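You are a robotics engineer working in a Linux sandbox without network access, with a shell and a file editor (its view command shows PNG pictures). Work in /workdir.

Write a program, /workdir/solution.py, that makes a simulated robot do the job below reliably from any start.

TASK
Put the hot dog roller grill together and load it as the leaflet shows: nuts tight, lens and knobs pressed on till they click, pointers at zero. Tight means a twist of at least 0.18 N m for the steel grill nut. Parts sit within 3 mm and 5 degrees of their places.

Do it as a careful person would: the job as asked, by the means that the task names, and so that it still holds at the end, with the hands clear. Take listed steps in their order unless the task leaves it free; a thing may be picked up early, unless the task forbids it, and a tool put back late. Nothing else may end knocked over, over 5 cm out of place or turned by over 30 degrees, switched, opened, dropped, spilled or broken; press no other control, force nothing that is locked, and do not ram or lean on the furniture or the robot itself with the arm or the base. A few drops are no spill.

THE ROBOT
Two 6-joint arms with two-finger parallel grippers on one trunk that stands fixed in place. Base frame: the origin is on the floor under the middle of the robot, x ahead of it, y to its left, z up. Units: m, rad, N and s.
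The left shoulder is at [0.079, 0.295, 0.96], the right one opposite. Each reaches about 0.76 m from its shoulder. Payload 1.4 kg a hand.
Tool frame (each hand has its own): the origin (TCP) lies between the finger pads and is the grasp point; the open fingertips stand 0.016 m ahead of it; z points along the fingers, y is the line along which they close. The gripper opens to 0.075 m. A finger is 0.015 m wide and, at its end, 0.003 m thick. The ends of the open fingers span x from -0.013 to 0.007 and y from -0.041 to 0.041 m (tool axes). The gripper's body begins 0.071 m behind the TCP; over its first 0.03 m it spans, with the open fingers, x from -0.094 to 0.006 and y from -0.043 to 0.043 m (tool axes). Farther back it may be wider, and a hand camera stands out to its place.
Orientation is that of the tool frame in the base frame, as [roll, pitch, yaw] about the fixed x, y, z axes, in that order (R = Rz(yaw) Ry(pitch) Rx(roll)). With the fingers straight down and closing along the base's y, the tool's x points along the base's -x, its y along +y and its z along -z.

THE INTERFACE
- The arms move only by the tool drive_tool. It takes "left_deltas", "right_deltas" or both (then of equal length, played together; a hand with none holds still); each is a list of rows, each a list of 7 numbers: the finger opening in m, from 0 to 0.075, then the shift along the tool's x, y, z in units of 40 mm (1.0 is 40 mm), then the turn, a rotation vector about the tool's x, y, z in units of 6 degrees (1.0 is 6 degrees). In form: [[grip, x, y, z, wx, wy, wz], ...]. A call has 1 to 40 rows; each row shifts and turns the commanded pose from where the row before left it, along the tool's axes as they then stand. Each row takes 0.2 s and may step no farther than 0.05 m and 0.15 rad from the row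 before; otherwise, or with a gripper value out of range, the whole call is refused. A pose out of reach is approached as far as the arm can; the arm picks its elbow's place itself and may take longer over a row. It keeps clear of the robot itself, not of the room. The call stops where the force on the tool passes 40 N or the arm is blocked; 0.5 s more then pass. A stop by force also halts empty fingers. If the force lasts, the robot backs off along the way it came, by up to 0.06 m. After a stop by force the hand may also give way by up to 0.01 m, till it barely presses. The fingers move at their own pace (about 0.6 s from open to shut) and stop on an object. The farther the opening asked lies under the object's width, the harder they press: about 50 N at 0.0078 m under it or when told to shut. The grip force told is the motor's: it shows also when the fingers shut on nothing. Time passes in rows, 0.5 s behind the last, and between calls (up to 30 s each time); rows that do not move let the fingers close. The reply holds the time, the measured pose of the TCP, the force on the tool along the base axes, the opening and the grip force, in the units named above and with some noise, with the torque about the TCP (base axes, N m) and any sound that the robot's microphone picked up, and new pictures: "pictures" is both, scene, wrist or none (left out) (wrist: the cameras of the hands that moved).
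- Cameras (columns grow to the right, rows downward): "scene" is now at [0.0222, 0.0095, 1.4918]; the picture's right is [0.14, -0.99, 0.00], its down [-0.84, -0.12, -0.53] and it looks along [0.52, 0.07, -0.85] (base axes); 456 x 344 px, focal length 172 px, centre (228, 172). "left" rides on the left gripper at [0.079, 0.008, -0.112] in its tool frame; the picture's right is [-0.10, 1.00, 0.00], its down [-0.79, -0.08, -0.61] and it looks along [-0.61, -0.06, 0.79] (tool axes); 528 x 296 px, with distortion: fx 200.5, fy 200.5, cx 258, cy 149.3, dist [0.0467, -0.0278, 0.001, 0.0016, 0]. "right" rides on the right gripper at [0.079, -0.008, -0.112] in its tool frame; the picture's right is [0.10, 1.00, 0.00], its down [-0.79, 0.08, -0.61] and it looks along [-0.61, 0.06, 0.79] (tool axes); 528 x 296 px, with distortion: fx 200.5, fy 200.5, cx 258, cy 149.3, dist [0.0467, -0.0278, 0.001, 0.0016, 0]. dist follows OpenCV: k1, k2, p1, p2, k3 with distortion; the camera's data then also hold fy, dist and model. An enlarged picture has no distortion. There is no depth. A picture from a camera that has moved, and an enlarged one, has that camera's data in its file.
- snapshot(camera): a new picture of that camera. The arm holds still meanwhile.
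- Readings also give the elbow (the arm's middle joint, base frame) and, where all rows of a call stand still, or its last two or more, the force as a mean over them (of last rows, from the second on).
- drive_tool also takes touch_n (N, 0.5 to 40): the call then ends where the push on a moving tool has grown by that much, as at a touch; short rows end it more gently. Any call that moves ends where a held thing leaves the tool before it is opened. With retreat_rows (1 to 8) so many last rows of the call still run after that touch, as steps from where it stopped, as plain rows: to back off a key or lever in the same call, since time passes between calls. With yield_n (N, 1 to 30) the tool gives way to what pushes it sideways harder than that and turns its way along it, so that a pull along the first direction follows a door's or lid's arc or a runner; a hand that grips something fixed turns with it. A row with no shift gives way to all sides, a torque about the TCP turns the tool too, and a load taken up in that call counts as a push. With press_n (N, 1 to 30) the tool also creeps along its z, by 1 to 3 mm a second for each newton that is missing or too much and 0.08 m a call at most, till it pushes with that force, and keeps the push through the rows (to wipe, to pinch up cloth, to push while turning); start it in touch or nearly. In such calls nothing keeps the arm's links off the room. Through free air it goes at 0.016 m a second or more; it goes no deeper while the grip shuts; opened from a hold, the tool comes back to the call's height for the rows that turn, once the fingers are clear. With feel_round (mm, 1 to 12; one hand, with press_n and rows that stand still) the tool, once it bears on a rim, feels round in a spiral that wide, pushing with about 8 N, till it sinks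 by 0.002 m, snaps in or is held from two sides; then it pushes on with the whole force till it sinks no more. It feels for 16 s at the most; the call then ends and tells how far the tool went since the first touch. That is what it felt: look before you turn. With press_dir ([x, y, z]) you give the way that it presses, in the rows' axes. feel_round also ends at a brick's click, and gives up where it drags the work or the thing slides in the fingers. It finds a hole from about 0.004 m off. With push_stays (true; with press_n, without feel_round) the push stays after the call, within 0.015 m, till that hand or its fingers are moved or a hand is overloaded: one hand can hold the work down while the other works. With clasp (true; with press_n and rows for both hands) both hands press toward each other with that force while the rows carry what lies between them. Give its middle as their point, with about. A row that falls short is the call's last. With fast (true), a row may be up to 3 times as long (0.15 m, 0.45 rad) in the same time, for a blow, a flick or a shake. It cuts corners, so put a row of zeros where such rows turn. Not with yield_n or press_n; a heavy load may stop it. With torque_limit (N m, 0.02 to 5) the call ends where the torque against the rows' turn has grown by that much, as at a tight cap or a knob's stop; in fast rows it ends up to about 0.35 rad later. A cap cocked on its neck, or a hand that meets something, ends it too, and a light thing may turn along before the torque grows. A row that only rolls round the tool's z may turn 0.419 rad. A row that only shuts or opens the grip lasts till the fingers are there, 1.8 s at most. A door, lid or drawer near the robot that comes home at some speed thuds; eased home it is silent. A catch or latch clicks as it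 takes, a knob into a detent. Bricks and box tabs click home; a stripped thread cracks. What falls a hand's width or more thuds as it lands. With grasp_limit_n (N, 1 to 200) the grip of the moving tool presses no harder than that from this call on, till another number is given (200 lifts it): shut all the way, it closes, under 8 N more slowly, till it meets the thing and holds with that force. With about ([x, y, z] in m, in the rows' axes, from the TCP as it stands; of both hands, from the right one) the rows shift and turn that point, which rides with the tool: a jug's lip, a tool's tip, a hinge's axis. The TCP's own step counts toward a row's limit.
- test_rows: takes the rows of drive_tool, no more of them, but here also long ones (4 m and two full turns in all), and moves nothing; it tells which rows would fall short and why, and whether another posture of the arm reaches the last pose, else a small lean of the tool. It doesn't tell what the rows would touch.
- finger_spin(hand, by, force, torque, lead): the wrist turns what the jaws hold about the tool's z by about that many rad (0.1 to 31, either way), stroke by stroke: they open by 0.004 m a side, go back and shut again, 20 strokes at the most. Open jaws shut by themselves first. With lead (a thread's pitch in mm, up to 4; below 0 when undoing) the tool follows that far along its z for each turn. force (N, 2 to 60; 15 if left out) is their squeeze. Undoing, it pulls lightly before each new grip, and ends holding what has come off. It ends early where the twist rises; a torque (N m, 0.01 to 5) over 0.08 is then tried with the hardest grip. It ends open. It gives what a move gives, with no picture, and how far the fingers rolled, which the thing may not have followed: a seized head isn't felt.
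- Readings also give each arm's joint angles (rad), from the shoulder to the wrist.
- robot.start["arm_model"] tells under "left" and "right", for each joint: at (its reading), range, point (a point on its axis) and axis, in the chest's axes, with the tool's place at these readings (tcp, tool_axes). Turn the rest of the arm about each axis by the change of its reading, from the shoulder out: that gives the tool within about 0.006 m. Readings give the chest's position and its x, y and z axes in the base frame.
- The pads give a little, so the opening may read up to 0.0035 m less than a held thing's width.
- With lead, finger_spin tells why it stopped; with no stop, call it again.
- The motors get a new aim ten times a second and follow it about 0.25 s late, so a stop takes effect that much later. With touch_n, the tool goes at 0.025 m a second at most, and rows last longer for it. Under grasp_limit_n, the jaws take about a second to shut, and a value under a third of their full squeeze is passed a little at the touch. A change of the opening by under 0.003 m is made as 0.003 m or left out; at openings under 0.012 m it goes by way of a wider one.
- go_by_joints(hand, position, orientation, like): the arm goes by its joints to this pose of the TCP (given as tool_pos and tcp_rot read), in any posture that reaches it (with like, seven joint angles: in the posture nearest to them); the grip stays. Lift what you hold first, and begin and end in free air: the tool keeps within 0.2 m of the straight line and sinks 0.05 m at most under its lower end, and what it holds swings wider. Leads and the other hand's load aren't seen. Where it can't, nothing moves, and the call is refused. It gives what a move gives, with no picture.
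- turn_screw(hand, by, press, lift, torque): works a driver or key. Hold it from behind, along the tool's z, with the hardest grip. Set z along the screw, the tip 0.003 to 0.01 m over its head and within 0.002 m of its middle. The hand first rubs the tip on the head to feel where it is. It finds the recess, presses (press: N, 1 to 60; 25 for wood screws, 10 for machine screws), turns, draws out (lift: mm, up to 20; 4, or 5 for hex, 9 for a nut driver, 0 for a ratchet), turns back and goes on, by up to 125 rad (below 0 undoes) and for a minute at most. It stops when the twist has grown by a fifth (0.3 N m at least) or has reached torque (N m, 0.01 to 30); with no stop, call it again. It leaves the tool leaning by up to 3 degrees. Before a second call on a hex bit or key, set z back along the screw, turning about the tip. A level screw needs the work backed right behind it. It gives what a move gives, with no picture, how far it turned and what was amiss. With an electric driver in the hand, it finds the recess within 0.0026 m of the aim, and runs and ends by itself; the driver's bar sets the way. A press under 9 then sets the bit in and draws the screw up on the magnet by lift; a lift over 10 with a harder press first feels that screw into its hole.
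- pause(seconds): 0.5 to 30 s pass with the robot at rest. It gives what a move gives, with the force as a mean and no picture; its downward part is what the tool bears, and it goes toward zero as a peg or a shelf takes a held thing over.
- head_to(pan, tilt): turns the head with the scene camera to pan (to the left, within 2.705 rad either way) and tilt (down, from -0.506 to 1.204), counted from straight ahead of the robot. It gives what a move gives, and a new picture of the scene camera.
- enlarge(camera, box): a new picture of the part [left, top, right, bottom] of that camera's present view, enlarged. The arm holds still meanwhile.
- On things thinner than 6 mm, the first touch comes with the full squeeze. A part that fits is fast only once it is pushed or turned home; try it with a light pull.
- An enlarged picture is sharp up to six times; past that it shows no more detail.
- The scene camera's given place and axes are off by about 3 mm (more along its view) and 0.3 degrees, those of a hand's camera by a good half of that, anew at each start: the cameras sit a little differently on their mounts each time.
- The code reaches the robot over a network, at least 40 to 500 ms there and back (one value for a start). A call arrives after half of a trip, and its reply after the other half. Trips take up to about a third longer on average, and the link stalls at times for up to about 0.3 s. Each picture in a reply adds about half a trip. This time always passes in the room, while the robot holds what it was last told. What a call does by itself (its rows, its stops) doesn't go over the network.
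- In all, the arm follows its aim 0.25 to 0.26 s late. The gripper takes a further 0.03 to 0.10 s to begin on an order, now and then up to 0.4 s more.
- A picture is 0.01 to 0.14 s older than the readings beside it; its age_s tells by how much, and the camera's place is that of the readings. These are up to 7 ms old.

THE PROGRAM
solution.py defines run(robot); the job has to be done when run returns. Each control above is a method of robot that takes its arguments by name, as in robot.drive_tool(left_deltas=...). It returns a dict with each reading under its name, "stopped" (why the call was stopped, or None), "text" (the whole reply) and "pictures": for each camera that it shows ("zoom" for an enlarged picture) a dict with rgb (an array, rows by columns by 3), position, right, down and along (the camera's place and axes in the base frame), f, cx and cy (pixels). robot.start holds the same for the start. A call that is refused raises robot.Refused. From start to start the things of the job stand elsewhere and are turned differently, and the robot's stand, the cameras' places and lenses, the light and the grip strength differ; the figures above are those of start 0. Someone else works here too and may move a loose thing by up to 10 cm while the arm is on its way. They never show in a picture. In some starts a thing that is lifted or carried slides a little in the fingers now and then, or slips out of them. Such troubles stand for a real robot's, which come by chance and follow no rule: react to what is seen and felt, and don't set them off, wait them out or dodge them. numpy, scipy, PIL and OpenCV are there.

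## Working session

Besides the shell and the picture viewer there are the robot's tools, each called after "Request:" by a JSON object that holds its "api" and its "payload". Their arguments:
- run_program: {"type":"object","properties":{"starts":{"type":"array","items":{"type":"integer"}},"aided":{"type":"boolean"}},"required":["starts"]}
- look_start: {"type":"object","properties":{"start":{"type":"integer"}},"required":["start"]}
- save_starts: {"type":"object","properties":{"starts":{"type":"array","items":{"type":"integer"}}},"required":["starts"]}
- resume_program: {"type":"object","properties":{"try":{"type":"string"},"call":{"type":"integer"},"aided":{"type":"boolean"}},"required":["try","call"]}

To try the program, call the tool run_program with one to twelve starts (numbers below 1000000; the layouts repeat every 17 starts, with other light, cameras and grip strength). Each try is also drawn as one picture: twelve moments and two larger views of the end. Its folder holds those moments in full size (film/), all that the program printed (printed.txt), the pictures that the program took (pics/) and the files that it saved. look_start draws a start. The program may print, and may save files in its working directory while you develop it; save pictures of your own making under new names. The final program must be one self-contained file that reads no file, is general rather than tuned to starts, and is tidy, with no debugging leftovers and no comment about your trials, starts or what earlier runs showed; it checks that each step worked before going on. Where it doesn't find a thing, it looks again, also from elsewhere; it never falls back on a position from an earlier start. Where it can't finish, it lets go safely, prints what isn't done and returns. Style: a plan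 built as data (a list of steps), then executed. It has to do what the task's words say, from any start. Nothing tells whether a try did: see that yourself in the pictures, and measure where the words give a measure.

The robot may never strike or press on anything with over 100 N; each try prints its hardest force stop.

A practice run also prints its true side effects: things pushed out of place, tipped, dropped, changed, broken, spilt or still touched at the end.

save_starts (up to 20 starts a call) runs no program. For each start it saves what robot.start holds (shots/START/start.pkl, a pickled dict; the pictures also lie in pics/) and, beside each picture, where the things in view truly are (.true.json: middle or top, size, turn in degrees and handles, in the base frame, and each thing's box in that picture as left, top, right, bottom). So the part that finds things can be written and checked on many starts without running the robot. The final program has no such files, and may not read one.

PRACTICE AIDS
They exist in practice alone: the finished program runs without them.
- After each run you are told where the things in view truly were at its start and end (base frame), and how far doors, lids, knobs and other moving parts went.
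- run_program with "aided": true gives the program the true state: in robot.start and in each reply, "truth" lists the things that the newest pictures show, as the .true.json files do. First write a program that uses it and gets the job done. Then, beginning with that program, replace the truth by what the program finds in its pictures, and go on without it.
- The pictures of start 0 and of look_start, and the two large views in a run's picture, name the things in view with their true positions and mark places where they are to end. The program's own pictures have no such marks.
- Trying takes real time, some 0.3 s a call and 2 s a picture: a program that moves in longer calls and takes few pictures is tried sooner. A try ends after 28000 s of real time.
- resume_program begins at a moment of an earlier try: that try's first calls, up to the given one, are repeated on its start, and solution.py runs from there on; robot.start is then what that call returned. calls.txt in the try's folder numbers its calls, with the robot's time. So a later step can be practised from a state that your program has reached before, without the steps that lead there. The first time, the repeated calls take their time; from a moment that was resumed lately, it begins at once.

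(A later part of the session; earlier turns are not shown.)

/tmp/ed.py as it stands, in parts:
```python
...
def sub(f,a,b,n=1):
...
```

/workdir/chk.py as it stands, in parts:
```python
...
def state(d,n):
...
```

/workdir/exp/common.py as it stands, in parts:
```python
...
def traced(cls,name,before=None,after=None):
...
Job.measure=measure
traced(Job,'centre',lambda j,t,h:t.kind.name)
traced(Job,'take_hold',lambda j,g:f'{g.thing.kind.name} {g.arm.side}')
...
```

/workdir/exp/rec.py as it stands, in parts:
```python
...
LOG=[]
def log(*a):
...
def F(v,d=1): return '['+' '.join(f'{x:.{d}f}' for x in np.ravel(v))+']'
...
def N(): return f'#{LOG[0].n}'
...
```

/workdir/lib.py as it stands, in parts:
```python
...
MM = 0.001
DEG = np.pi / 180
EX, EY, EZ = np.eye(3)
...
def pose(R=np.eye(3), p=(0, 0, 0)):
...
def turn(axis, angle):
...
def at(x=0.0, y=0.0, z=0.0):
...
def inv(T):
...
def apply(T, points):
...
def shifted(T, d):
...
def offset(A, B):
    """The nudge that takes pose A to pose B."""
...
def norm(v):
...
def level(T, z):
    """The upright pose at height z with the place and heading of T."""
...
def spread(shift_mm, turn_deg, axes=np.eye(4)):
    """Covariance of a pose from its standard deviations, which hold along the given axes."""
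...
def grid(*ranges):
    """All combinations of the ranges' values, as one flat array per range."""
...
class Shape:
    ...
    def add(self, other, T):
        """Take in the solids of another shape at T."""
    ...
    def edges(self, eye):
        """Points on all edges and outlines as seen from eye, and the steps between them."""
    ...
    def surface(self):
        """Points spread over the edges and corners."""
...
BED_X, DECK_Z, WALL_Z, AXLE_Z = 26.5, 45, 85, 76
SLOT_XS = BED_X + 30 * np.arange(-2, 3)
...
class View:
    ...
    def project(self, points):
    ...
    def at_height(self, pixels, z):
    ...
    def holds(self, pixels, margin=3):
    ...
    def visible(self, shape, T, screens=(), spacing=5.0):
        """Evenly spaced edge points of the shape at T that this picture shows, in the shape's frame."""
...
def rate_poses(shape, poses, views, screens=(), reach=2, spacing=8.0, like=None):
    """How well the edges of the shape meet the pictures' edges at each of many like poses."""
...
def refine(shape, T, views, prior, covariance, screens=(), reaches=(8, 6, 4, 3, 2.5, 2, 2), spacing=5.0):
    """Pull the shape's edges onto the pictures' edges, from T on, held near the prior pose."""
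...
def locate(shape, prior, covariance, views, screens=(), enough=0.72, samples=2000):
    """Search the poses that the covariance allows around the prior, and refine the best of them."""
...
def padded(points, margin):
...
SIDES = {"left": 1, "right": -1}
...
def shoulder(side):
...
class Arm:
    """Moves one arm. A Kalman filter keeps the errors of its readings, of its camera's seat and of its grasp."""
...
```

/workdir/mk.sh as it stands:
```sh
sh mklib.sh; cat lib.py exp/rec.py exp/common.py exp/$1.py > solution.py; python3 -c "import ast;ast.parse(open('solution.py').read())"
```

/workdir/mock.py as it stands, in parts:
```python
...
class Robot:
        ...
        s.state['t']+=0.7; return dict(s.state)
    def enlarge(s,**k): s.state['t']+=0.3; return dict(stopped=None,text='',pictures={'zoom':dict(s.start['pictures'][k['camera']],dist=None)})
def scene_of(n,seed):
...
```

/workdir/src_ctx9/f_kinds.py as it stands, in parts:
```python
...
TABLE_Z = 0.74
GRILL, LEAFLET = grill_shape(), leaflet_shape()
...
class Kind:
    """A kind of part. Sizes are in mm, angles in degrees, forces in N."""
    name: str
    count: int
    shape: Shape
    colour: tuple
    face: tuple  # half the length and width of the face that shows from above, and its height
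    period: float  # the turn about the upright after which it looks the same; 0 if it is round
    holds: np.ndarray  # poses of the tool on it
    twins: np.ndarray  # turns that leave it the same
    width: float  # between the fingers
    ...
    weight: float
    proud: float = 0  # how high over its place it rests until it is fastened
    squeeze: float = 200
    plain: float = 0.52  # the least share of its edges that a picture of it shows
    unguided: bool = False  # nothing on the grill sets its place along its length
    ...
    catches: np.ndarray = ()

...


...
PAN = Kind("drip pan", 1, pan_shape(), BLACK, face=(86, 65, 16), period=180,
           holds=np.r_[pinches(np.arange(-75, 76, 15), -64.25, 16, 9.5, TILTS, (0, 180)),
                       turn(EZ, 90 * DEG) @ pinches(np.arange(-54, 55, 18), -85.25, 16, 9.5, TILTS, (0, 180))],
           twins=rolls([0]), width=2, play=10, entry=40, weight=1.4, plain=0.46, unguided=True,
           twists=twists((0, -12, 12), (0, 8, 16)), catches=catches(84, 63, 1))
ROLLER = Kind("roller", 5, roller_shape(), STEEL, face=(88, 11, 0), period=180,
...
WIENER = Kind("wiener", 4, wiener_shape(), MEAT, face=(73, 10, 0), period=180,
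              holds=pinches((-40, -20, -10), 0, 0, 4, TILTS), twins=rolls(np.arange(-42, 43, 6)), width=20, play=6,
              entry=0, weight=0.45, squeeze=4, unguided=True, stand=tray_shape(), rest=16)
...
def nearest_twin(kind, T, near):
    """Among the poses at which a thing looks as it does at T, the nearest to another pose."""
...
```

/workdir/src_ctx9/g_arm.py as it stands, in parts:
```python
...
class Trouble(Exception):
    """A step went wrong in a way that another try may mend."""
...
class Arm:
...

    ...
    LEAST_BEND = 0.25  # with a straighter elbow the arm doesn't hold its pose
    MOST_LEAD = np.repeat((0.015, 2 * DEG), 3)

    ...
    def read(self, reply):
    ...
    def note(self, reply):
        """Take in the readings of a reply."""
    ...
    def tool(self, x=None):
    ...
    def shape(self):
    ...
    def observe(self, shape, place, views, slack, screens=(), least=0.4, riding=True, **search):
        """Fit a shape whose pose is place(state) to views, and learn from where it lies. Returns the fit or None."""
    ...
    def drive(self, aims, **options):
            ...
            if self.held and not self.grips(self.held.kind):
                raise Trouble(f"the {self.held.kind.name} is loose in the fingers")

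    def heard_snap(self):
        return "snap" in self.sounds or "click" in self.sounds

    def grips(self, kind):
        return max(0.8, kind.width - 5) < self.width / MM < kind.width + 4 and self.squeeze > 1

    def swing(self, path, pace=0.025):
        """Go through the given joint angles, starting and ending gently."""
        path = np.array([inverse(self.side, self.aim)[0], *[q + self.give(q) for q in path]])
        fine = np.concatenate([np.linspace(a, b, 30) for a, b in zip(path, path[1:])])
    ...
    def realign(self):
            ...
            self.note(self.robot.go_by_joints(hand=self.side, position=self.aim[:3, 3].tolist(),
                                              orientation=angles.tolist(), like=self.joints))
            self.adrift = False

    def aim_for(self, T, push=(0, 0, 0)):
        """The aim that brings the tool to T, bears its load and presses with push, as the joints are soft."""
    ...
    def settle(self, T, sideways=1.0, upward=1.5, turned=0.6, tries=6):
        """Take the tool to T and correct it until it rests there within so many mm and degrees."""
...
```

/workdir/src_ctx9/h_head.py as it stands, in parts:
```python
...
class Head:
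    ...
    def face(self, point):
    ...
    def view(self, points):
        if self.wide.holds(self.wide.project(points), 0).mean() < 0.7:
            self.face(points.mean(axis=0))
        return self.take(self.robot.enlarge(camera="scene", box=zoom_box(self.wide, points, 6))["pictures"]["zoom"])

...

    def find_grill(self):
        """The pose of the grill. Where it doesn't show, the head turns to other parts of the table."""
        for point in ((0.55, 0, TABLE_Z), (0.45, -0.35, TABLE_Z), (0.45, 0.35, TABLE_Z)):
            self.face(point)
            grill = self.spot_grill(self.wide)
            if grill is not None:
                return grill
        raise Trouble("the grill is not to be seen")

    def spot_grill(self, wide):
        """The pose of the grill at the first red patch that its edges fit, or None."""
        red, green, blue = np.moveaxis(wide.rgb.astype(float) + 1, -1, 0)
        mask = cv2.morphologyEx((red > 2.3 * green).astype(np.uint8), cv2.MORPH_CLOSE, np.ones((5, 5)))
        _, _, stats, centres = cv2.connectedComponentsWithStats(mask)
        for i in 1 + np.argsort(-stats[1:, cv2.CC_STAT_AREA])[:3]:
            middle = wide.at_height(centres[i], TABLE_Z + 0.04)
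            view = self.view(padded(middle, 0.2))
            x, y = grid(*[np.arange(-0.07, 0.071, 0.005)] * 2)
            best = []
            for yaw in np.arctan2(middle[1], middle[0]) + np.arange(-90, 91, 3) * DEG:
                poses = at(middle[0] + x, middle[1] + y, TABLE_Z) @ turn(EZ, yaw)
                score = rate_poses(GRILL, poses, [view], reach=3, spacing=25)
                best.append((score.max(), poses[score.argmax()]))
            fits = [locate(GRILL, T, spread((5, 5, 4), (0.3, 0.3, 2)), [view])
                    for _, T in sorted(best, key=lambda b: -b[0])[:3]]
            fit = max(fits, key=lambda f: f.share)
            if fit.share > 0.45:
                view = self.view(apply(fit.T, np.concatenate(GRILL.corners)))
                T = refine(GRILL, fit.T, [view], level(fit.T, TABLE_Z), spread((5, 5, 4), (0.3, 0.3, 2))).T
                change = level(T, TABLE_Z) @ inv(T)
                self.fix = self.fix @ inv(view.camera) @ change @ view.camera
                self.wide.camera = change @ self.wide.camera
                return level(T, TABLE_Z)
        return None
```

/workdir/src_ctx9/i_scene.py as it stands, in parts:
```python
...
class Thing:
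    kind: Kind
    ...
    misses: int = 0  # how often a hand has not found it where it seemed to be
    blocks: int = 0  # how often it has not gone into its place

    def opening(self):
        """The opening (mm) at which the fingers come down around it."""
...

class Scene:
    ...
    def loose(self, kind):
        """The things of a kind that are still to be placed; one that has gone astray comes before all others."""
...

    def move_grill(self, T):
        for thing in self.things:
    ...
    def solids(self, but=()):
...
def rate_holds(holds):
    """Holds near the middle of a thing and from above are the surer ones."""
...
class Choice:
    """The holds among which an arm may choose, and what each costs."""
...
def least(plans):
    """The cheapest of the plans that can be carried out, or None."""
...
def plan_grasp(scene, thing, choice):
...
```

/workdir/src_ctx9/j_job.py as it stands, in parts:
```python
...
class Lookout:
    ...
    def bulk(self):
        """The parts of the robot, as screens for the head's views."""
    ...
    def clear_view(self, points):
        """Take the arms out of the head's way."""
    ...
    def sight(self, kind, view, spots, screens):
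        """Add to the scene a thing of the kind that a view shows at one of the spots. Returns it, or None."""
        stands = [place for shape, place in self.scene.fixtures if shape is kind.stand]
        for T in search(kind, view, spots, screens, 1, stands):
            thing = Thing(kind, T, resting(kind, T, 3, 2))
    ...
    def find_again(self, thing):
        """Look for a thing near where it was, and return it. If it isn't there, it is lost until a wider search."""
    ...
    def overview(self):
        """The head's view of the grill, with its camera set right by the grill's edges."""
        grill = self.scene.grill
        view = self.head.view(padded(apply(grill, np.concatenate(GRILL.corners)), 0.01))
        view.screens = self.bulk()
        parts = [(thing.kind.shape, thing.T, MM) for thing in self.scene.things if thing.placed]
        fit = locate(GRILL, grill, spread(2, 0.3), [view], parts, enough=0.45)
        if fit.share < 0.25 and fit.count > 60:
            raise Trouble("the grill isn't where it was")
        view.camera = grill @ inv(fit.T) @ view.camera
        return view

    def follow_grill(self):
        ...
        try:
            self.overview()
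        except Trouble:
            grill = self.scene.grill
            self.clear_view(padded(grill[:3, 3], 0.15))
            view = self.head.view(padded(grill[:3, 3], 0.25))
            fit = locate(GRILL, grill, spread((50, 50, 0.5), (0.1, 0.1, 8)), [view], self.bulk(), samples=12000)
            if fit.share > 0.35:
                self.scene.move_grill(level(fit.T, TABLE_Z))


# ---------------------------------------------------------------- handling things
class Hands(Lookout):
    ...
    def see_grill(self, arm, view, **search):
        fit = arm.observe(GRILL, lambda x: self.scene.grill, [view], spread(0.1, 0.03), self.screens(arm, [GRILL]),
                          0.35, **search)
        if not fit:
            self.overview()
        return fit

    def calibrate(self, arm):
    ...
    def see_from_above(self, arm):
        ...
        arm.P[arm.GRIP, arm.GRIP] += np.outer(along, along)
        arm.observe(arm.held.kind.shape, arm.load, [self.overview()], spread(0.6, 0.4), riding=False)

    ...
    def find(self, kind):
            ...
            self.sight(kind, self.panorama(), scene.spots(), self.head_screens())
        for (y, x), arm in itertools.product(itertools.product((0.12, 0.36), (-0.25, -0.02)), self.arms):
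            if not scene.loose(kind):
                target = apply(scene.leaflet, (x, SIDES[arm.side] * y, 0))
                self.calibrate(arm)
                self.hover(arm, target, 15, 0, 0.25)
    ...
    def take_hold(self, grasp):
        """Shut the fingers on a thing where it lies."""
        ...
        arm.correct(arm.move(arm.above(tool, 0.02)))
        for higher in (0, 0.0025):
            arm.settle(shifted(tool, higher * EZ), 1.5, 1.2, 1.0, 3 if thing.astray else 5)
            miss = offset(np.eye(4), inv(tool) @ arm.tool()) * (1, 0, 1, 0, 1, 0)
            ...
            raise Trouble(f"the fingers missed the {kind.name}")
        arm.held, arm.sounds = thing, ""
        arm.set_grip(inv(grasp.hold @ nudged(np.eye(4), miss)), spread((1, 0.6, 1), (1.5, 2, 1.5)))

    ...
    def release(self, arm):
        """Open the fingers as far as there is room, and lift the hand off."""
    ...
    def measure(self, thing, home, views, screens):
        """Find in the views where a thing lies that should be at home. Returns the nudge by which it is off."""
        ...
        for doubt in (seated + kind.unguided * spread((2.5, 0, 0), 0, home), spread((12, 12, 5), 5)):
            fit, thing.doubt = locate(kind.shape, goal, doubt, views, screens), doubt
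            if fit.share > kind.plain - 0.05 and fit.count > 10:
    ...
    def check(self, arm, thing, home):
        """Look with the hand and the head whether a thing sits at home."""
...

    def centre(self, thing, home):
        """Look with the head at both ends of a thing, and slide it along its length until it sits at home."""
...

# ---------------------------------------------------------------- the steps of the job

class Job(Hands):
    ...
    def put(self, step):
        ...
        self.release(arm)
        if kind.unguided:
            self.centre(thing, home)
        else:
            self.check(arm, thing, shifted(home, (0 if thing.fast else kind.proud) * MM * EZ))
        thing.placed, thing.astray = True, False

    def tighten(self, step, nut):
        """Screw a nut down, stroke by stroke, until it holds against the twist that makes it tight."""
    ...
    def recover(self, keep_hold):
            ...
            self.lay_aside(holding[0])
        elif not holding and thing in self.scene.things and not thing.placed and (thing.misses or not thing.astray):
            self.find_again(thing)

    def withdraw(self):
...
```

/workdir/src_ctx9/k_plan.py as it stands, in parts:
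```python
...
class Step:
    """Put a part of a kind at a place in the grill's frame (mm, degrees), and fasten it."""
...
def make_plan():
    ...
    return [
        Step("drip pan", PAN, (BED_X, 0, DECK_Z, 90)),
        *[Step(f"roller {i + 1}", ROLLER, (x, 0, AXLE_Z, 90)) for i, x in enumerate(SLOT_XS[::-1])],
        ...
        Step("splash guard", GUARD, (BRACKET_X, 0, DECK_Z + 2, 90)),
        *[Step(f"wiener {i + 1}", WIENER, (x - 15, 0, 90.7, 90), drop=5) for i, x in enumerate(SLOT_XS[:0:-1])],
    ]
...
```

```bash
cd /workdir; cp -r src src_ctx10; cat > t1.py <<'E'
import sys; sys.path.insert(0,'/tmp')
from ed import sub
# head: turn only until the grill is found, then stay
s=open('src/h_head.py').read()
a=s.index('    def find_grill(self):')
s=s[:a]+'''    def find_grill(self):
        """The pose of the grill. The head turns until it shows, faces it, and then stays as it is."""
        for point in ((0.55, 0, TABLE_Z), (0.45, -0.35, TABLE_Z), (0.45, 0.35, TABLE_Z)):
            self.face(point)
            grill = self.spot_grill()
            if grill is not None:
                self.face(grill[:3, 3])
                return self.level_by(grill)
        raise Trouble("the grill is not to be seen")

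    def spot_grill(self):
        """The pose of the grill at the first red patch that its edges fit, or None."""
        red, green, _ = np.moveaxis(self.wide.rgb.astype(float) + 1, -1, 0)
        mask = cv2.morphologyEx((red > 2.3 * green).astype(np.uint8), cv2.MORPH_CLOSE, np.ones((5, 5)))
        _, _, stats, centres = cv2.connectedComponentsWithStats(mask)
        for i in 1 + np.argsort(-stats[1:, cv2.CC_STAT_AREA])[:3]:
            middle = self.wide.at_height(centres[i], TABLE_Z + 0.04)
            view = self.view(padded(middle, 0.2))
            x, y = grid(*[np.arange(-0.07, 0.071, 0.005)] * 2)
            best = []
            for yaw in np.arctan2(middle[1], middle[0]) + np.arange(-90, 91, 3) * DEG:
                poses = at(middle[0] + x, middle[1] + y, TABLE_Z) @ turn(EZ, yaw)
                score = rate_poses(GRILL, poses, [view], reach=3, spacing=25)
                best.append((score.max(), poses[score.argmax()]))
            fits = [locate(GRILL, T, spread((5, 5, 4), (0.3, 0.3, 2)), [view])
                    for _, T in sorted(best, key=lambda b: -b[0])[:3]]
            fit = max(fits, key=lambda f: f.share)
            if fit.share > 0.45:
                return fit.T
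        return None

    def level_by(self, grill):
        """Measure the grill closely, and set the camera so that it stands level on the table. Returns its pose."""
        view, doubt = self.view(apply(grill, np.concatenate(GRILL.corners))), spread((5, 5, 4), (0.3, 0.3, 2))
        T = locate(GRILL, level(grill, TABLE_Z), doubt, [view], enough=1, samples=4000).T
        T = refine(GRILL, T, [view], level(T, TABLE_Z), doubt).T
        change = level(T, TABLE_Z) @ inv(T)
        self.fix = inv(view.camera) @ change @ view.camera
        self.wide.camera = change @ self.wide.camera
        return level(T, TABLE_Z)


'''
s=s.replace('''        if self.wide.holds(self.wide.project(points), 0).mean() < 0.7:
            self.face(points.mean(axis=0))
''','')
open('src/h_head.py','w').write(s)

sub('g_arm.py','''                raise Trouble(f"the {self.held.kind.name} is loose in the fingers")
''','''                raise Trouble(f"the {self.held.kind.name} is loose in the fingers")
        self.come_to_rest()

    def come_to_rest(self):
        """Wait until a nearly stretched arm has stopped swaying."""
        for _ in range(4 if self.q[2] < self.SWAYING_BEND else 0):
            before = self.reading
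            self.note(self.robot.pause(seconds=0.7))
            if norm(offset(before, self.reading)[:3]) < 0.7 * MM:
                return
''')
sub('g_arm.py','''    MOST_LEAD =''','''    SWAYING_BEND = 50 * DEG  # with a straighter elbow it sways after a move
    MOST_LEAD =''')
sub('g_arm.py','''                                              orientation=angles.tolist(), like=self.joints))
            self.adrift = False
''','''                                              orientation=angles.tolist(), like=self.joints))
            self.adrift = False
            self.come_to_rest()
''')

sub('j_job.py','''        fit = arm.observe(GRILL, lambda x: self.scene.grill, [view], spread(0.1, 0.03), self.screens(arm, [GRILL]),
                          0.35, **search)
        if not fit:
            self.overview()
        return fit
''','''        """Correct an arm by the grill's edges. Where many should show but don't fit, its errors are sought anew."""
        grill, screens, known = self.scene.grill, self.screens(arm, [GRILL]), arm.P.copy()
        plain = len(view.visible(GRILL, grill, screens)[0]) > 150
        fit = arm.observe(GRILL, lambda x: grill, [view], spread(0.1, 0.03), screens, 0.35 + 0.08 * plain, **search)
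        if plain and not fit:
            self.overview()
            arm.P[arm.BASE, arm.BASE] += spread(8, 0.8)
            fit = arm.observe(GRILL, lambda x: grill, [view], spread(0.1, 0.03), screens, 0.5, samples=5000)
            arm.P = arm.P if fit else known
        return fit
''')
sub('j_job.py','''[self.overview()], spread(0.6, 0.4), riding=False)''','''[self.overview()], spread(0.6, 0.4), riding=False, enough=1)''')
sub('j_job.py','''        for (y, x), arm in itertools.product(itertools.product((0.12, 0.36), (-0.25, -0.02)), self.arms):
            if not scene.loose(kind):
                target = apply(scene.leaflet, (x, SIDES[arm.side] * y, 0))
''','''        y, x = grid((0.12, -0.12, 0.36, -0.36), (-0.25, -0.02))
        stands = [T[:3, 3] for T in scene.stands(kind)[:1]]
        for target in [*stands, *apply(scene.leaflet, np.c_[x, y, 0 * x])]:
            if not scene.loose(kind):
                arm = min(self.arms, key=lambda arm: norm(target - shoulder(arm.side)))
''')
sub('j_job.py','''        stands = [place for shape, place in self.scene.fixtures if shape is kind.stand]
''','''        stands = self.scene.stands(kind)
''')
sub('i_scene.py','''    def move_grill(self, T):''','''    def stands(self, kind):
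        """The places in which things of a kind were laid out."""
        return [T for shape, T in self.fixtures if shape is kind.stand]

    def move_grill(self, T):''')
sub('j_job.py','''        try:
            self.overview()
        except Trouble:
            grill = self.scene.grill
            self.clear_view(padded(grill[:3, 3], 0.15))
            view = self.head.view(padded(grill[:3, 3], 0.25))
            fit = locate(GRILL, grill, spread((50, 50, 0.5), (0.1, 0.1, 8)), [view], self.bulk(), samples=12000)
            if fit.share > 0.35:
                self.scene.move_grill(level(fit.T, TABLE_Z))
''','''        grill = self.scene.grill
        for _ in range(2):
            with suppress(Trouble):
                return self.overview()
            self.clear_view(padded(grill[:3, 3], 0.15))
        view = self.head.view(padded(grill[:3, 3], 0.25))
        fit = locate(GRILL, grill, spread((50, 50, 0.5), (0.1, 0.1, 8)), [view], self.bulk(), samples=12000)
        if fit.share > 0.35:
            self.scene.move_grill(level(fit.T, TABLE_Z))
''')
sub('j_job.py','''        for higher in (0, 0.0025):
''','''        for higher in np.add((0, 2.5), thing.astray * kind.shallower) * MM:
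''')
sub('j_job.py','''        arm.held, arm.sounds = thing, ""
''','''        arm.held, arm.sounds, thing.placed = thing, "", False
''')
sub('f_kinds.py','''    squeeze: float = 200
''','''    shallower: float = 0  # how much higher the fingers have to take it on the grill
    squeeze: float = 200
''')
sub('f_kinds.py','''entry=40, weight=1.4, plain=0.46, unguided=True,
''','''entry=40, weight=1.4, shallower=3.5, plain=0.46, unguided=True,
''')
sub('j_job.py','''locate(kind.shape, goal, doubt, views, screens), doubt''','''locate(kind.shape, goal, doubt, views, screens, enough=1), doubt''')
s=open('src/j_job.py').read()
a=s.index('    def centre(self'); b=s.index('# ---------------------------------------------------------------- the steps of the job')
s=s[:a]+'''    def look_down(self, thing, home):
        """Measure with the head alone, which sees both ends of a long thing."""
        self.clear_view(apply(home, thing.kind.shape.surface()))
        screens = [(shape, T, 0.5 * MM) for shape, T in self.scene.solids([thing])]
        return self.measure(thing, home, [self.overview()], screens)


'''+s[b:]
s=s.replace('''        if kind.unguided:
            self.centre(thing, home)
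        else:
            self.check(''','''        if not kind.unguided:
            self.check(''')
s=s.replace('''    def tighten(self, step, nut):''','''    def centre(self, step, thing):
        """Slide a thing that nothing guides until it sits at home, asking a little less after each slide."""
        kind, home = thing.kind, self.home(step)
        while True:
            thing.placed, thing.astray = False, True
            miss = self.look_down(thing, home)
            slide = miss[:3] * (1, 1, 0) if kind is PAN else miss[:3] @ home[:3, 0] * home[:3, 0]
            thing.placed = norm(miss[:3] - slide) < 3.5 * MM and norm(miss[3:]) < 4.2 * DEG
            thing.T = shifted(nearest_twin(kind, home, thing.T), slide) if thing.placed else thing.T
            if thing.placed and norm(slide) < min(1.6 + 0.3 * thing.slides, 2.8) * MM:
                thing.astray = False
                return
            thing.slides += 1
            grasp = least(plan_grasp(self.scene, thing, Choice(arm, kind.holds, rate_holds(kind.holds)))
                          for arm in self.arms if arm.calibrated and thing.placed)
            if not grasp or thing.slides % 6 == 0:
                thing.placed = False
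                raise Trouble(f"the {kind.name} sits {norm(miss[:3]) / MM:.1f} mm off")
            self.take_hold(grasp)
            grasp.arm.settle(shifted(grasp.arm.tool(), -slide), 0.6, 2.5, 2)
            self.release(grasp.arm)

    def tighten(self, step, nut):''')
s=s.replace('''        elif not holding and thing in self.scene.things and not thing.placed and (thing.misses or not thing.astray):
            self.find_again(thing)
''','''        elif not holding and thing in self.scene.things and not thing.placed:
            if thing.astray and thing.misses < 5:
                with suppress(Trouble):
                    return self.look_down(thing, thing.T)
            if thing.misses or not thing.astray:
                self.find_again(thing)
''')
open('src/j_job.py','w').write(s)
sub('i_scene.py','''    blocks: int = 0  # how often it has not gone into its place
''','''    blocks: int = 0  # how often it has not gone into its place
    slides: int = 0  # how often it has had to be slid
''')
sub('k_plan.py','''(BED_X, 0, DECK_Z, 90)),''','''(BED_X, 0, DECK_Z, 90), "centre"),''')
sub('k_plan.py','''        *[Step(f"wiener {i + 1}", WIENER, (x - 15, 0, 90.7, 90), drop=5) for i, x in enumerate(SLOT_XS[:0:-1])],''',
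'''        *[Step(f"wiener {i + 1}", WIENER, (x - 15, 0, 90.7, 90), "centre", 5) for i, x in enumerate(SLOT_XS[:0:-1])],''')
E
python3 t1.py; grep -n "def carry_out" -A32 src/j_job.py
```

```text
435:    def carry_out(self, step, tries=8):
436-        """Put a part at the step's place and fasten it, trying again after each mishap."""
437-        self.thing = None
438-        for done in range(tries):
439-            try:
440-                if not (self.thing and self.thing.placed):
441-                    self.put(step)
442-                return getattr(self, step.fasten)(step, self.thing) if step.fasten else None
443-            except (Trouble, self.robot.Refused) as trouble:
444-                print(f"{step.name}: {trouble}")
445-            with suppress(Trouble, self.robot.Refused):
446-                self.recover(keep_hold=done % 2 == 0)
447-        raise Trouble("it went wrong too often")
448-
449-    def put(self, step):
450-        """Put a loose part at the step's place."""
451-        kind, home = step.kind, self.home(step)
452-        arm = next((arm for arm in self.arms if arm.held), None) or self.fetch(kind, shifted(home, step.drop * MM * EZ))
453-        thing = arm.held
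454-        self.seat(arm, shifted(home, step.drop * MM * EZ))
455-        thing.astray = True
456-        self.release(arm)
457-        if not kind.unguided:
458-            self.check(arm, thing, shifted(home, (0 if thing.fast else kind.proud) * MM * EZ))
459-        thing.placed, thing.astray = True, False
460-
461-    def centre(self, step, thing):
462-        """Slide a thing that nothing guides until it sits at home, asking a little less after each slide."""
463-        kind, home = thing.kind, self.home(step)
464-        while True:
465-            thing.placed, thing.astray = False, True
466-            miss = self.look_down(thing, home)
467-            slide = miss[:3] * (1, 1, 0) if kind is PAN else miss[:3] @ home[:3, 0] * home[:3, 0]
```

```bash
cd /workdir; cat > t1.py <<'E'
import sys; sys.path.insert(0,'/tmp')
from ed import sub
sub('j_job.py','if thing.astray and thing.misses < 5:','if thing.astray and 0 < thing.misses < 5:')
s=open('mock.py').read()
s=s.replace("    def enlarge(s,**k):","    def pause(s,seconds): s.state['t']+=seconds; return dict(s.state)\n    def enlarge(s,**k):")
open('mock.py','w').write(s)
s=open('exp/common.py').read()
s=s.replace("traced(Job,'centre',lambda j,t,h:t.kind.name)","traced(Job,'centre',lambda j,s,t:t.kind.name)\ntraced(Job,'look_down',lambda j,t,h:t.kind.name)")
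s+='''_rest=Arm.come_to_rest
def rest(self):
    n,b=LOG[0].n,self.reading; _rest(self)
    if LOG[0].n>n: log(N(),'  rest',self.side[0],LOG[0].n-n,f'q3 {self.q[2]/DEG:.0f} moved',F((offset(b,self.reading)*U)[:3]))
Arm.come_to_rest=rest
'''
open('exp/common.py','w').write(s)
E
python3 t1.py; sh mk.sh e13; time python3 mock2.py 0 "roller 1,left nut,lens,left knob,wiener 1,drip" 2>&1 | tail -8
```

```text
285
#2 !! [1, 4, 2, 5, 2, 2, 1, 1]
#206 !! END t 278 cpu 25
97
#2 [1, 4, 2, 5, 2, 2, 1, 1]
#206 END t 278 cpu 25
real	0m18.252s
user	0m24.890s
sys	0m0.674s
```

Request:
{"api": "run_program", "payload": {"starts": [53,54,52,49]}}

```text
start 53: the program ran to its end; ended at 1989 s after 1118 calls; force stops 0; side effects: none; picture: runs/024_start53/film.png
truly, at the start (base frame, m): roller grill middle [0.463, 0.343, 0.795], turned -45.0 degrees; black drip pan middle [0.789, 0.213, 0.748], turned 81.0 degrees; grill roller middle [0.139, 0.581, 0.76], turned 45.0 degrees; grill roller middle [0.175, 0.546, 0.76], turned 45.0 degrees; grill roller middle [0.21, 0.511, 0.76], turned 45.0 degrees; grill roller middle [0.246, 0.476, 0.76], turned 45.0 degrees; grill roller middle [0.282, 0.44, 0.76], turned 45.0 degrees; axle cover middle [0.354, 0.762, 0.746], turned 179.0 degrees; axle cover middle [0.43, 0.644, 0.746], turned 125.0 degrees; splash guard middle [0.671, -0.024, 0.782], turned 42.0 degrees; smoked wiener middle [0.513, 0.123, 0.756], turned 43.0 degrees; smoked wiener middle [0.547, 0.086, 0.756], turned 43.0 degrees; smoked wiener middle [0.583, 0.047, 0.756], turned 43.0 degrees; smoked wiener middle [0.615, 0.012, 0.756], turned 43.0 degrees; steel grill nut middle [0.258, 0.313, 0.749], turned 66.0 degrees; grill knob middle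 [0.287, 0.26, 0.751], turned 93.0 degrees
truly, at the end (base frame, m): roller grill middle [0.463, 0.343, 0.795], turned -45.0 degrees; black drip pan middle [0.484, 0.361, 0.793], turned -45.0 degrees; grill roller middle [0.439, 0.318, 0.816], turned -45.0 degrees; grill roller middle [0.461, 0.34, 0.816], turned -45.0 degrees; grill roller middle [0.483, 0.361, 0.816], turned -45.0 degrees; grill roller middle [0.504, 0.382, 0.816], turned -45.0 degrees; grill roller middle [0.524, 0.403, 0.816], turned -45.0 degrees; axle cover middle [0.402, 0.44, 0.831], turned 135.0 degrees; axle cover middle [0.561, 0.282, 0.831], turned 136.0 degrees; splash guard middle [0.421, 0.3, 0.825], turned 135.0 degrees; smoked wiener middle [0.513, 0.393, 0.831], turned -45.0 degrees; smoked wiener middle [0.492, 0.373, 0.83], turned -45.0 degrees; smoked wiener middle [0.47, 0.352, 0.83], turned -45.0 degrees; smoked wiener middle [0.45, 0.329, 0.83], turned 135.0 degrees; steel grill nut middle [0.561, 0.282, 0.846], turned -36.0 degrees; grill knob middle [0.44, 0.242, 0.796], turned -45.0 degrees
#16 [1, 4, 2, 5, 2, 2, 1, 1]
#171 drip pan: the drip pan sits 4.2 mm off
#281 drip pan: the drip pan sits 3.4 mm off
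#491 left axle cover: stopped in row 8 (left hand): the held thing left the tool; the commanded pose is now the measured one
#976 splash guard: the splash guard doesn't go into its place
#1118 END t 1989 cpu 241

start 54: the program ran to its end; ended at 1913 s after 1072 calls; force stops 0; side effects: none; picture: runs/024_start54/film.png
truly, at the start (base frame, m): roller grill middle [0.569, -0.035, 0.795], turned -90.0 degrees; black drip pan middle [0.753, -0.339, 0.748], turned 167.0 degrees; grill roller middle [0.474, 0.353, 0.76], turned -2.0 degrees; grill roller middle [0.472, 0.303, 0.76], turned -2.0 degrees; grill roller middle [0.47, 0.253, 0.76], turned -2.0 degrees; grill roller middle [0.469, 0.203, 0.76], turned -2.0 degrees; grill roller middle [0.467, 0.152, 0.76], turned -2.0 degrees; axle cover middle [0.649, 0.364, 0.746], turned 173.0 degrees; axle cover middle [0.773, 0.347, 0.746], turned 77.0 degrees; splash guard middle [0.482, -0.463, 0.782], turned 1.0 degrees; smoked wiener middle [0.475, -0.217, 0.756], turned 2.0 degrees; smoked wiener middle [0.476, -0.267, 0.756], turned 2.0 degrees; smoked wiener middle [0.478, -0.32, 0.756], turned 2.0 degrees; smoked wiener middle [0.48, -0.367, 0.756], turned 2.0 degrees; steel grill nut middle [0.4, 0.088, 0.749], turned -24.0 degrees; grill knob middle [0.43, 0.03, 0.751], turned -86.0 degrees
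truly, at the end (base frame, m): roller grill middle [0.569, -0.035, 0.795], turned -90.0 degrees; black drip pan middle [0.596, -0.035, 0.793], turned -90.0 degrees; grill roller middle [0.565, -0.034, 0.816], turned -90.0 degrees; grill roller middle [0.596, -0.034, 0.816], turned -90.0 degrees; grill roller middle [0.535, -0.034, 0.816], turned -90.0 degrees; grill roller middle [0.626, -0.035, 0.816], turned -90.0 degrees; grill roller middle [0.656, -0.035, 0.816], turned -90.0 degrees; axle cover middle [0.595, 0.077, 0.831], turned 91.0 degrees; axle cover middle [0.595, -0.148, 0.831], turned -90.0 degrees; splash guard middle [0.51, -0.035, 0.825], turned 90.0 degrees; smoked wiener middle [0.611, -0.035, 0.83], turned 90.0 degrees; smoked wiener middle [0.55, -0.037, 0.83], turned 90.0 degrees; smoked wiener middle [0.581, -0.036, 0.83], turned 90.0 degrees; smoked wiener middle [0.641, -0.036, 0.83], turned 90.0 degrees; steel grill nut middle [0.596, 0.077, 0.846], turned 4.0 degrees; grill knob middle [0.482, 0.02, 0.796], turned -88.0 degrees
#15 [1, 4, 2, 5, 2, 2, 1, 1]
#301 right axle cover: stopped in row 5 (left hand): the held thing left the tool; the commanded pose is now the measured one
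#1066 wiener 4: the wiener isn't where it was
#1072 END t 1913 cpu 144

start 52: the program ran to its end; ended at 2024 s after 1250 calls; force stops 0; side effects: none; picture: runs/024_start52/film.png
truly, at the start (base frame, m): roller grill middle [0.557, 0.015, 0.795], turned -90.0 degrees; black drip pan middle [0.757, -0.343, 0.748], turned -18.0 degrees; grill roller middle [0.477, 0.406, 0.76], turned -2.0 degrees; grill roller middle [0.475, 0.356, 0.76], turned -2.0 degrees; grill roller middle [0.473, 0.306, 0.76], turned -2.0 degrees; grill roller middle [0.471, 0.256, 0.76], turned -2.0 degrees; grill roller middle [0.469, 0.205, 0.76], turned -2.0 degrees; axle cover middle [0.647, 0.318, 0.746], turned -18.0 degrees; axle cover middle [0.747, 0.367, 0.746], turned -3.0 degrees; splash guard middle [0.495, -0.408, 0.782], turned 0.0 degrees; smoked wiener middle [0.471, -0.18, 0.756], turned 0.0 degrees; smoked wiener middle [0.472, -0.23, 0.756], turned 0.0 degrees; smoked wiener middle [0.472, -0.283, 0.756], turned 0.0 degrees; smoked wiener middle [0.472, -0.33, 0.756], turned 0.0 degrees; steel grill nut middle [0.399, 0.141, 0.749], turned 66.0 degrees; grill knob middle [0.406, 0.085, 0.751], turned 177.0 degrees
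truly, at the end (base frame, m): roller grill middle [0.557, 0.015, 0.795], turned -90.0 degrees; black drip pan middle [0.586, 0.016, 0.793], turned 89.0 degrees; grill roller middle [0.645, 0.015, 0.816], turned -90.0 degrees; grill roller middle [0.523, 0.015, 0.816], turned -90.0 degrees; grill roller middle [0.584, 0.016, 0.816], turned -91.0 degrees; grill roller middle [0.615, 0.015, 0.816], turned -90.0 degrees; grill roller middle [0.553, 0.016, 0.816], turned -90.0 degrees; axle cover middle [0.584, 0.127, 0.831], turned -90.0 degrees; axle cover middle [0.583, -0.097, 0.831], turned -91.0 degrees; splash guard middle [0.498, 0.016, 0.825], turned 90.0 degrees; smoked wiener middle [0.63, 0.013, 0.83], turned 90.0 degrees; smoked wiener middle [0.599, 0.013, 0.83], turned 90.0 degrees; smoked wiener middle [0.538, 0.014, 0.83], turned 90.0 degrees; smoked wiener middle [0.569, 0.014, 0.83], turned 90.0 degrees; steel grill nut middle [0.585, 0.127, 0.846], turned 106.0 degrees; grill knob middle [0.47, 0.071, 0.796], turned -90.0 degrees
#15 [1, 4, 2, 5, 2, 2, 1, 1]
#531 right nut: stopped in row 6 (right hand): the held thing left the tool; the commanded pose is now the measured one
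#557 right nut: no hand gets hold of the nut
#589 right nut: no nut is to be seen
#619 right nut: no nut is to be seen
#649 right nut: no nut is to be seen
#679 right nut: no nut is to be seen
#709 right nut: no nut is to be seen
#739 right nut: no nut is to be seen
#740 GAVE UP right nut it went wrong too often
#853 right knob: the knob isn't where it was
#910 right knob: the knob doesn't go into its place
#1250 END t 2023 cpu 194

start 49: the program ran to its end; ended at 1601 s after 892 calls; force stops 0; side effects: none; picture: runs/024_start49/film.png
truly, at the start (base frame, m): roller grill middle [0.407, -0.34, 0.795], turned -85.0 degrees; black drip pan middle [0.592, -0.653, 0.748], turned -65.0 degrees; grill roller middle [0.421, 0.09, 0.76], turned -12.0 degrees; grill roller middle [0.41, 0.041, 0.76], turned -12.0 degrees; grill roller middle [0.4, -0.008, 0.76], turned -12.0 degrees; grill roller middle [0.39, -0.057, 0.76], turned -12.0 degrees; grill roller middle [0.38, -0.107, 0.76], turned -12.0 degrees; axle cover middle [0.625, -0.093, 0.746], turned 89.0 degrees; axle cover middle [0.607, 0.069, 0.746], turned 142.0 degrees; splash guard middle [0.33, -0.757, 0.782], turned 1.0 degrees; smoked wiener middle [0.326, -0.527, 0.756], turned 4.0 degrees; smoked wiener middle [0.329, -0.577, 0.756], turned 4.0 degrees; smoked wiener middle [0.333, -0.63, 0.756], turned 4.0 degrees; smoked wiener middle [0.336, -0.677, 0.756], turned 4.0 degrees; steel grill nut middle [0.215, -0.216, 0.749], turned -155.0 degrees; grill knob middle [0.252, -0.289, 0.751], turned -101.0 degrees
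truly, at the end (base frame, m): roller grill middle [0.407, -0.34, 0.795], turned -85.0 degrees; black drip pan middle [0.44, -0.339, 0.796], turned -85.0 degrees; grill roller middle [0.373, -0.343, 0.816], turned -85.0 degrees; grill roller middle [0.404, -0.34, 0.816], turned -85.0 degrees; grill roller middle [0.434, -0.338, 0.816], turned -85.0 degrees; grill roller middle [0.462, -0.335, 0.816], turned -85.0 degrees; grill roller middle [0.492, -0.333, 0.817], turned -85.0 degrees; axle cover middle [0.442, -0.45, 0.831], turned 95.0 degrees; axle cover middle [0.422, -0.226, 0.831], turned 95.0 degrees; splash guard middle [0.348, -0.345, 0.825], turned -85.0 degrees; smoked wiener middle [0.388, -0.341, 0.83], turned -85.0 degrees; smoked wiener middle [0.477, -0.334, 0.831], turned -85.0 degrees; smoked wiener middle [0.448, -0.337, 0.831], turned -85.0 degrees; smoked wiener middle [0.419, -0.339, 0.83], turned -85.0 degrees; steel grill nut middle [0.443, -0.449, 0.846], turned 33.0 degrees; grill knob middle [0.252, -0.289, 0.751], turned -101.0 degrees
#16 [1, 4, 2, 5, 2, 2, 1, 1]
#172 roller 5: no hand gets hold of the roller
#500 lens: the lens hasn't clicked
#538 lens: the lens hasn't clicked
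#575 lens: the lens hasn't clicked
#664 right knob: the fingers don't get down to the knob
#678 right knob: the fingers don't get down to the knob
#693 right knob: the fingers don't get down to the knob
#708 right knob: the fingers don't get down to the knob
#723 right knob: the fingers don't get down to the knob
#738 right knob: the fingers don't get down to the knob
#753 right knob: the fingers don't get down to the knob
#767 right knob: the fingers don't get down to the knob
#774 GAVE UP right knob it went wrong too often
#892 END t 1601 cpu 159
```

```bash
cd /workdir; d=runs/024_start49; grep -n "STEP\|!!\|>> pull\|>> relay\|<< check\|<< lower" $d/trace.txt | cut -c1-190 | head -70
```

```text
6:#16 !! [1, 4, 2, 5, 2, 2, 1, 1]
8:#16 == STEP drip pan t 19 cpu 24
46:#48 << lower True [34.3 0.5 49.2] yaw -90.4
53:#53 << check drip pan share 0.65 n 112 off [1.3 1.4 0.2 -0.1 -0.4 -0.4] sd [0.46 0.65 0.66 0.60 0.28 0.40] [27.9 1.3 45.2] yaw -90.4
71:#69 << check drip pan share 0.63 n 114 off [1.4 0.7 0.2 -0.2 -0.3 -0.1] sd [0.46 0.65 0.66 0.61 0.28 0.40] [27.9 0.6 45.2] yaw -90.1
72:#69 == STEP roller 1 t 134 cpu 38
100:#92 << lower True [86.3 -1.1 77.5] yaw -90.1
105:#97 << check roller share 0.63 n 182 off [0.9 -0.6 1.0 0.4 0.0 0.2] sd [0.17 0.20 0.49 0.41 0.70 0.14] [87.4 -0.7 77.0] yaw -89.8
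106:#97 == STEP roller 2 t 174 cpu 41
132:#118 << lower True [56.7 -0.3 76.7] yaw -89.9
137:#123 << check roller share 0.56 n 187 off [0.4 -0.3 0.5 0.2 0.0 -0.0] sd [0.16 0.19 0.45 0.31 0.70 0.14] [56.8 -0.3 76.5] yaw -90.0
138:#123 == STEP roller 3 t 214 cpu 45
162:#142 << lower True [26.0 -0.1 76.4] yaw -89.9
167:#147 << check roller share 0.50 n 185 off [-0.4 -0.0 0.1 0.0 0.0 -0.0] sd [0.18 0.18 0.46 0.32 0.70 0.15] [26.1 0.0 76.1] yaw -90.0
168:#147 == STEP roller 4 t 251 cpu 49
193:#167 << lower True [-3.9 0.4 75.5] yaw -90.0
198:#172 << check roller share 0.77 n 175 off [0.6 0.0 0.0 0.3 0.0 0.0] sd [0.14 0.24 0.40 0.27 0.70 0.11] [-2.9 -0.0 76.0] yaw -90.0
199:#172 == STEP roller 5 t 289 cpu 52
200:#172 !! roller 5: no hand gets hold of the roller
232:#205 << lower True [-33.2 -0.5 76.2] yaw -90.0
237:#210 << check roller share 0.85 n 169 off [-0.3 -0.1 0.0 0.2 0.0 0.2] sd [0.13 0.22 0.38 0.26 0.70 0.11] [-33.8 -0.1 76.0] yaw -89.8
238:#210 == STEP left axle cover t 350 cpu 63
267:#234 << lower True [27.5 112.2 84.1] yaw -0.1
272:#239 << check axle cover share 0.79 n 181 off [0.1 0.2 -0.8 0.2 -0.3 -0.0] sd [0.21 0.11 0.15 0.28 0.10 0.09] [26.7 112.2 84.2] yaw -0.0
273:#239 == STEP right axle cover t 397 cpu 68
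274:#239 >> pull axle cover right cost 13.3 tilt 35 push 4 [239.2 227.9 -0.0] yaw 173.7 way [-50 -6 0] to [189.5 229.5 -0.0] yaw 177.0
315:#274 << lower True [26.1 -112.3 84.9] yaw -0.1
320:#279 << check axle cover share 0.79 n 170 off [-0.2 -0.2 -0.3 -0.0 0.1 -0.0] sd [0.34 0.12 0.16 0.28 0.10 0.10] [26.2 -112.2 84.7] yaw -0.0
321:#279 == STEP left nut t 491 cpu 96
342:#295 << lower True [26.4 111.7 101.8] yaw -80.1
347:#300 << check nut share 0.64 n 136 off [-0.1 0.1 0.3 -0.1 -0.1 0.0] sd [0.17 0.24 0.44 0.48 0.57 0.01] [26.4 112.2 103.3] yaw -80.0
445:#365 << check nut share 0.56 n 121 off [-0.2 -0.0 0.2 0.0 -0.3 -0.0] sd [0.21 0.29 0.37 0.45 0.52 0.01] [26.3 112.0 97.2] yaw 0.0
446:#365 == STEP right nut t 738 cpu 102
471:#385 << lower True [26.3 -112.0 102.6] yaw -119.9
476:#390 << check nut share 0.61 n 127 off [0.0 -0.1 0.0 0.2 -0.1 0.0] sd [0.18 0.24 0.46 0.54 0.63 0.01] [26.5 -112.1 103.0] yaw -120.0
581:#458 << check nut share 0.59 n 130 off [-0.4 0.0 -1.1 0.1 -0.9 0.0] sd [0.28 0.19 0.36 0.54 0.46 0.01] [26.1 -111.9 95.9] yaw 0.0
582:#458 == STEP lens t 996 cpu 108
612:#483 << lower True [-87.3 -0.1 46.6] yaw 19.7
617:#488 << check lens share 0.84 n 63 off [-0.3 0.5 1.2 -0.2 0.1 -0.0] sd [0.21 0.13 0.58 0.76 0.88 0.01] [-87.8 0.5 47.2] yaw 20.0
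631:#500 !! lens: the lens hasn't clicked
660:#524 << lower True [-87.2 -0.0 46.4] yaw -10.0
665:#529 << check lens share 0.82 n 65 off [-0.1 0.4 1.1 -0.1 0.1 -0.0] sd [0.26 0.08 0.61 0.77 0.94 0.01] [-87.5 0.4 47.1] yaw -10.0
676:#538 !! lens: the lens hasn't clicked
703:#560 << lower True [-87.5 0.4 46.5] yaw -20.0
708:#565 << check lens share 0.84 n 66 off [-0.1 0.2 1.0 0.0 0.1 0.0] sd [0.25 0.10 0.60 0.76 0.93 0.01] [-87.6 0.2 47.0] yaw -20.0
720:#575 !! lens: the lens hasn't clicked
748:#598 << lower True [-87.0 0.1 46.6] yaw -20.0
753:#603 << check lens share 0.87 n 66 off [0.0 0.3 1.5 -0.0 0.1 0.0] sd [0.24 0.10 0.61 0.74 0.93 0.01] [-87.4 0.3 47.5] yaw -20.0
770:#617 << check lens share 0.90 n 75 off [-0.1 -0.3 0.7 0.1 -0.1 -0.0] sd [0.26 0.09 0.43 0.73 0.95 0.01] [-87.6 -0.3 45.7] yaw -20.0
771:#617 == STEP left knob t 1197 cpu 126
800:#637 << lower True [-88.1 54.9 46.5] yaw -0.2
806:#642 << check knob share 0.62 n 165 off [-0.2 -0.1 -0.2 -0.1 -0.5 -0.0] sd [0.26 0.15 0.42 0.44 0.42 0.01] [-87.7 55.0 46.3] yaw 0.0
824:#656 << check knob share 0.72 n 190 off [-0.2 -0.0 0.1 0.1 -0.3 0.0] sd [0.23 0.11 0.30 0.33 0.34 0.01] [-87.7 55.0 45.1] yaw -0.0
825:#656 == STEP right knob t 1247 cpu 129
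837:#664 !! right knob: the fingers don't get down to the knob
857:#678 !! right knob: the fingers don't get down to the knob
878:#693 !! right knob: the fingers don't get down to the knob
899:#708 !! right knob: the fingers don't get down to the knob
920:#723 !! right knob: the fingers don't get down to the knob
941:#738 !! right knob: the fingers don't get down to the knob
962:#753 !! right knob: the fingers don't get down to the knob
982:#767 !! right knob: the fingers don't get down to the knob
992:#774 !! GAVE UP right knob it went wrong too often
993:#774 == STEP splash guard t 1405 cpu 140
1025:#801 << lower True [-59.5 -0.5 47.1] yaw -89.8
1030:#806 << check splash guard share 0.78 n 304 off [0.6 -0.0 0.3 0.1 -0.3 0.0] sd [0.14 0.52 0.38 0.35 0.11 0.08] [-58.9 -0.1 47.3] yaw -90.0
1031:#806 == STEP wiener 1 t 1451 cpu 143
1061:#829 << check wiener share 0.92 n 37 off [-1.3 -0.3 -0.2 -0.1 -0.0 -0.2] sd [0.53 0.69 0.66 0.60 0.70 0.51] [70.2 -0.2 90.5] yaw -90.2
1062:#829 == STEP wiener 2 t 1492 cpu 148
1089:#849 << check wiener share 0.89 n 63 off [0.1 -0.1 -0.0 -0.0 -0.0 -0.1] sd [0.48 0.64 0.66 0.58 0.70 0.44] [41.6 -0.1 90.7] yaw -90.1
```

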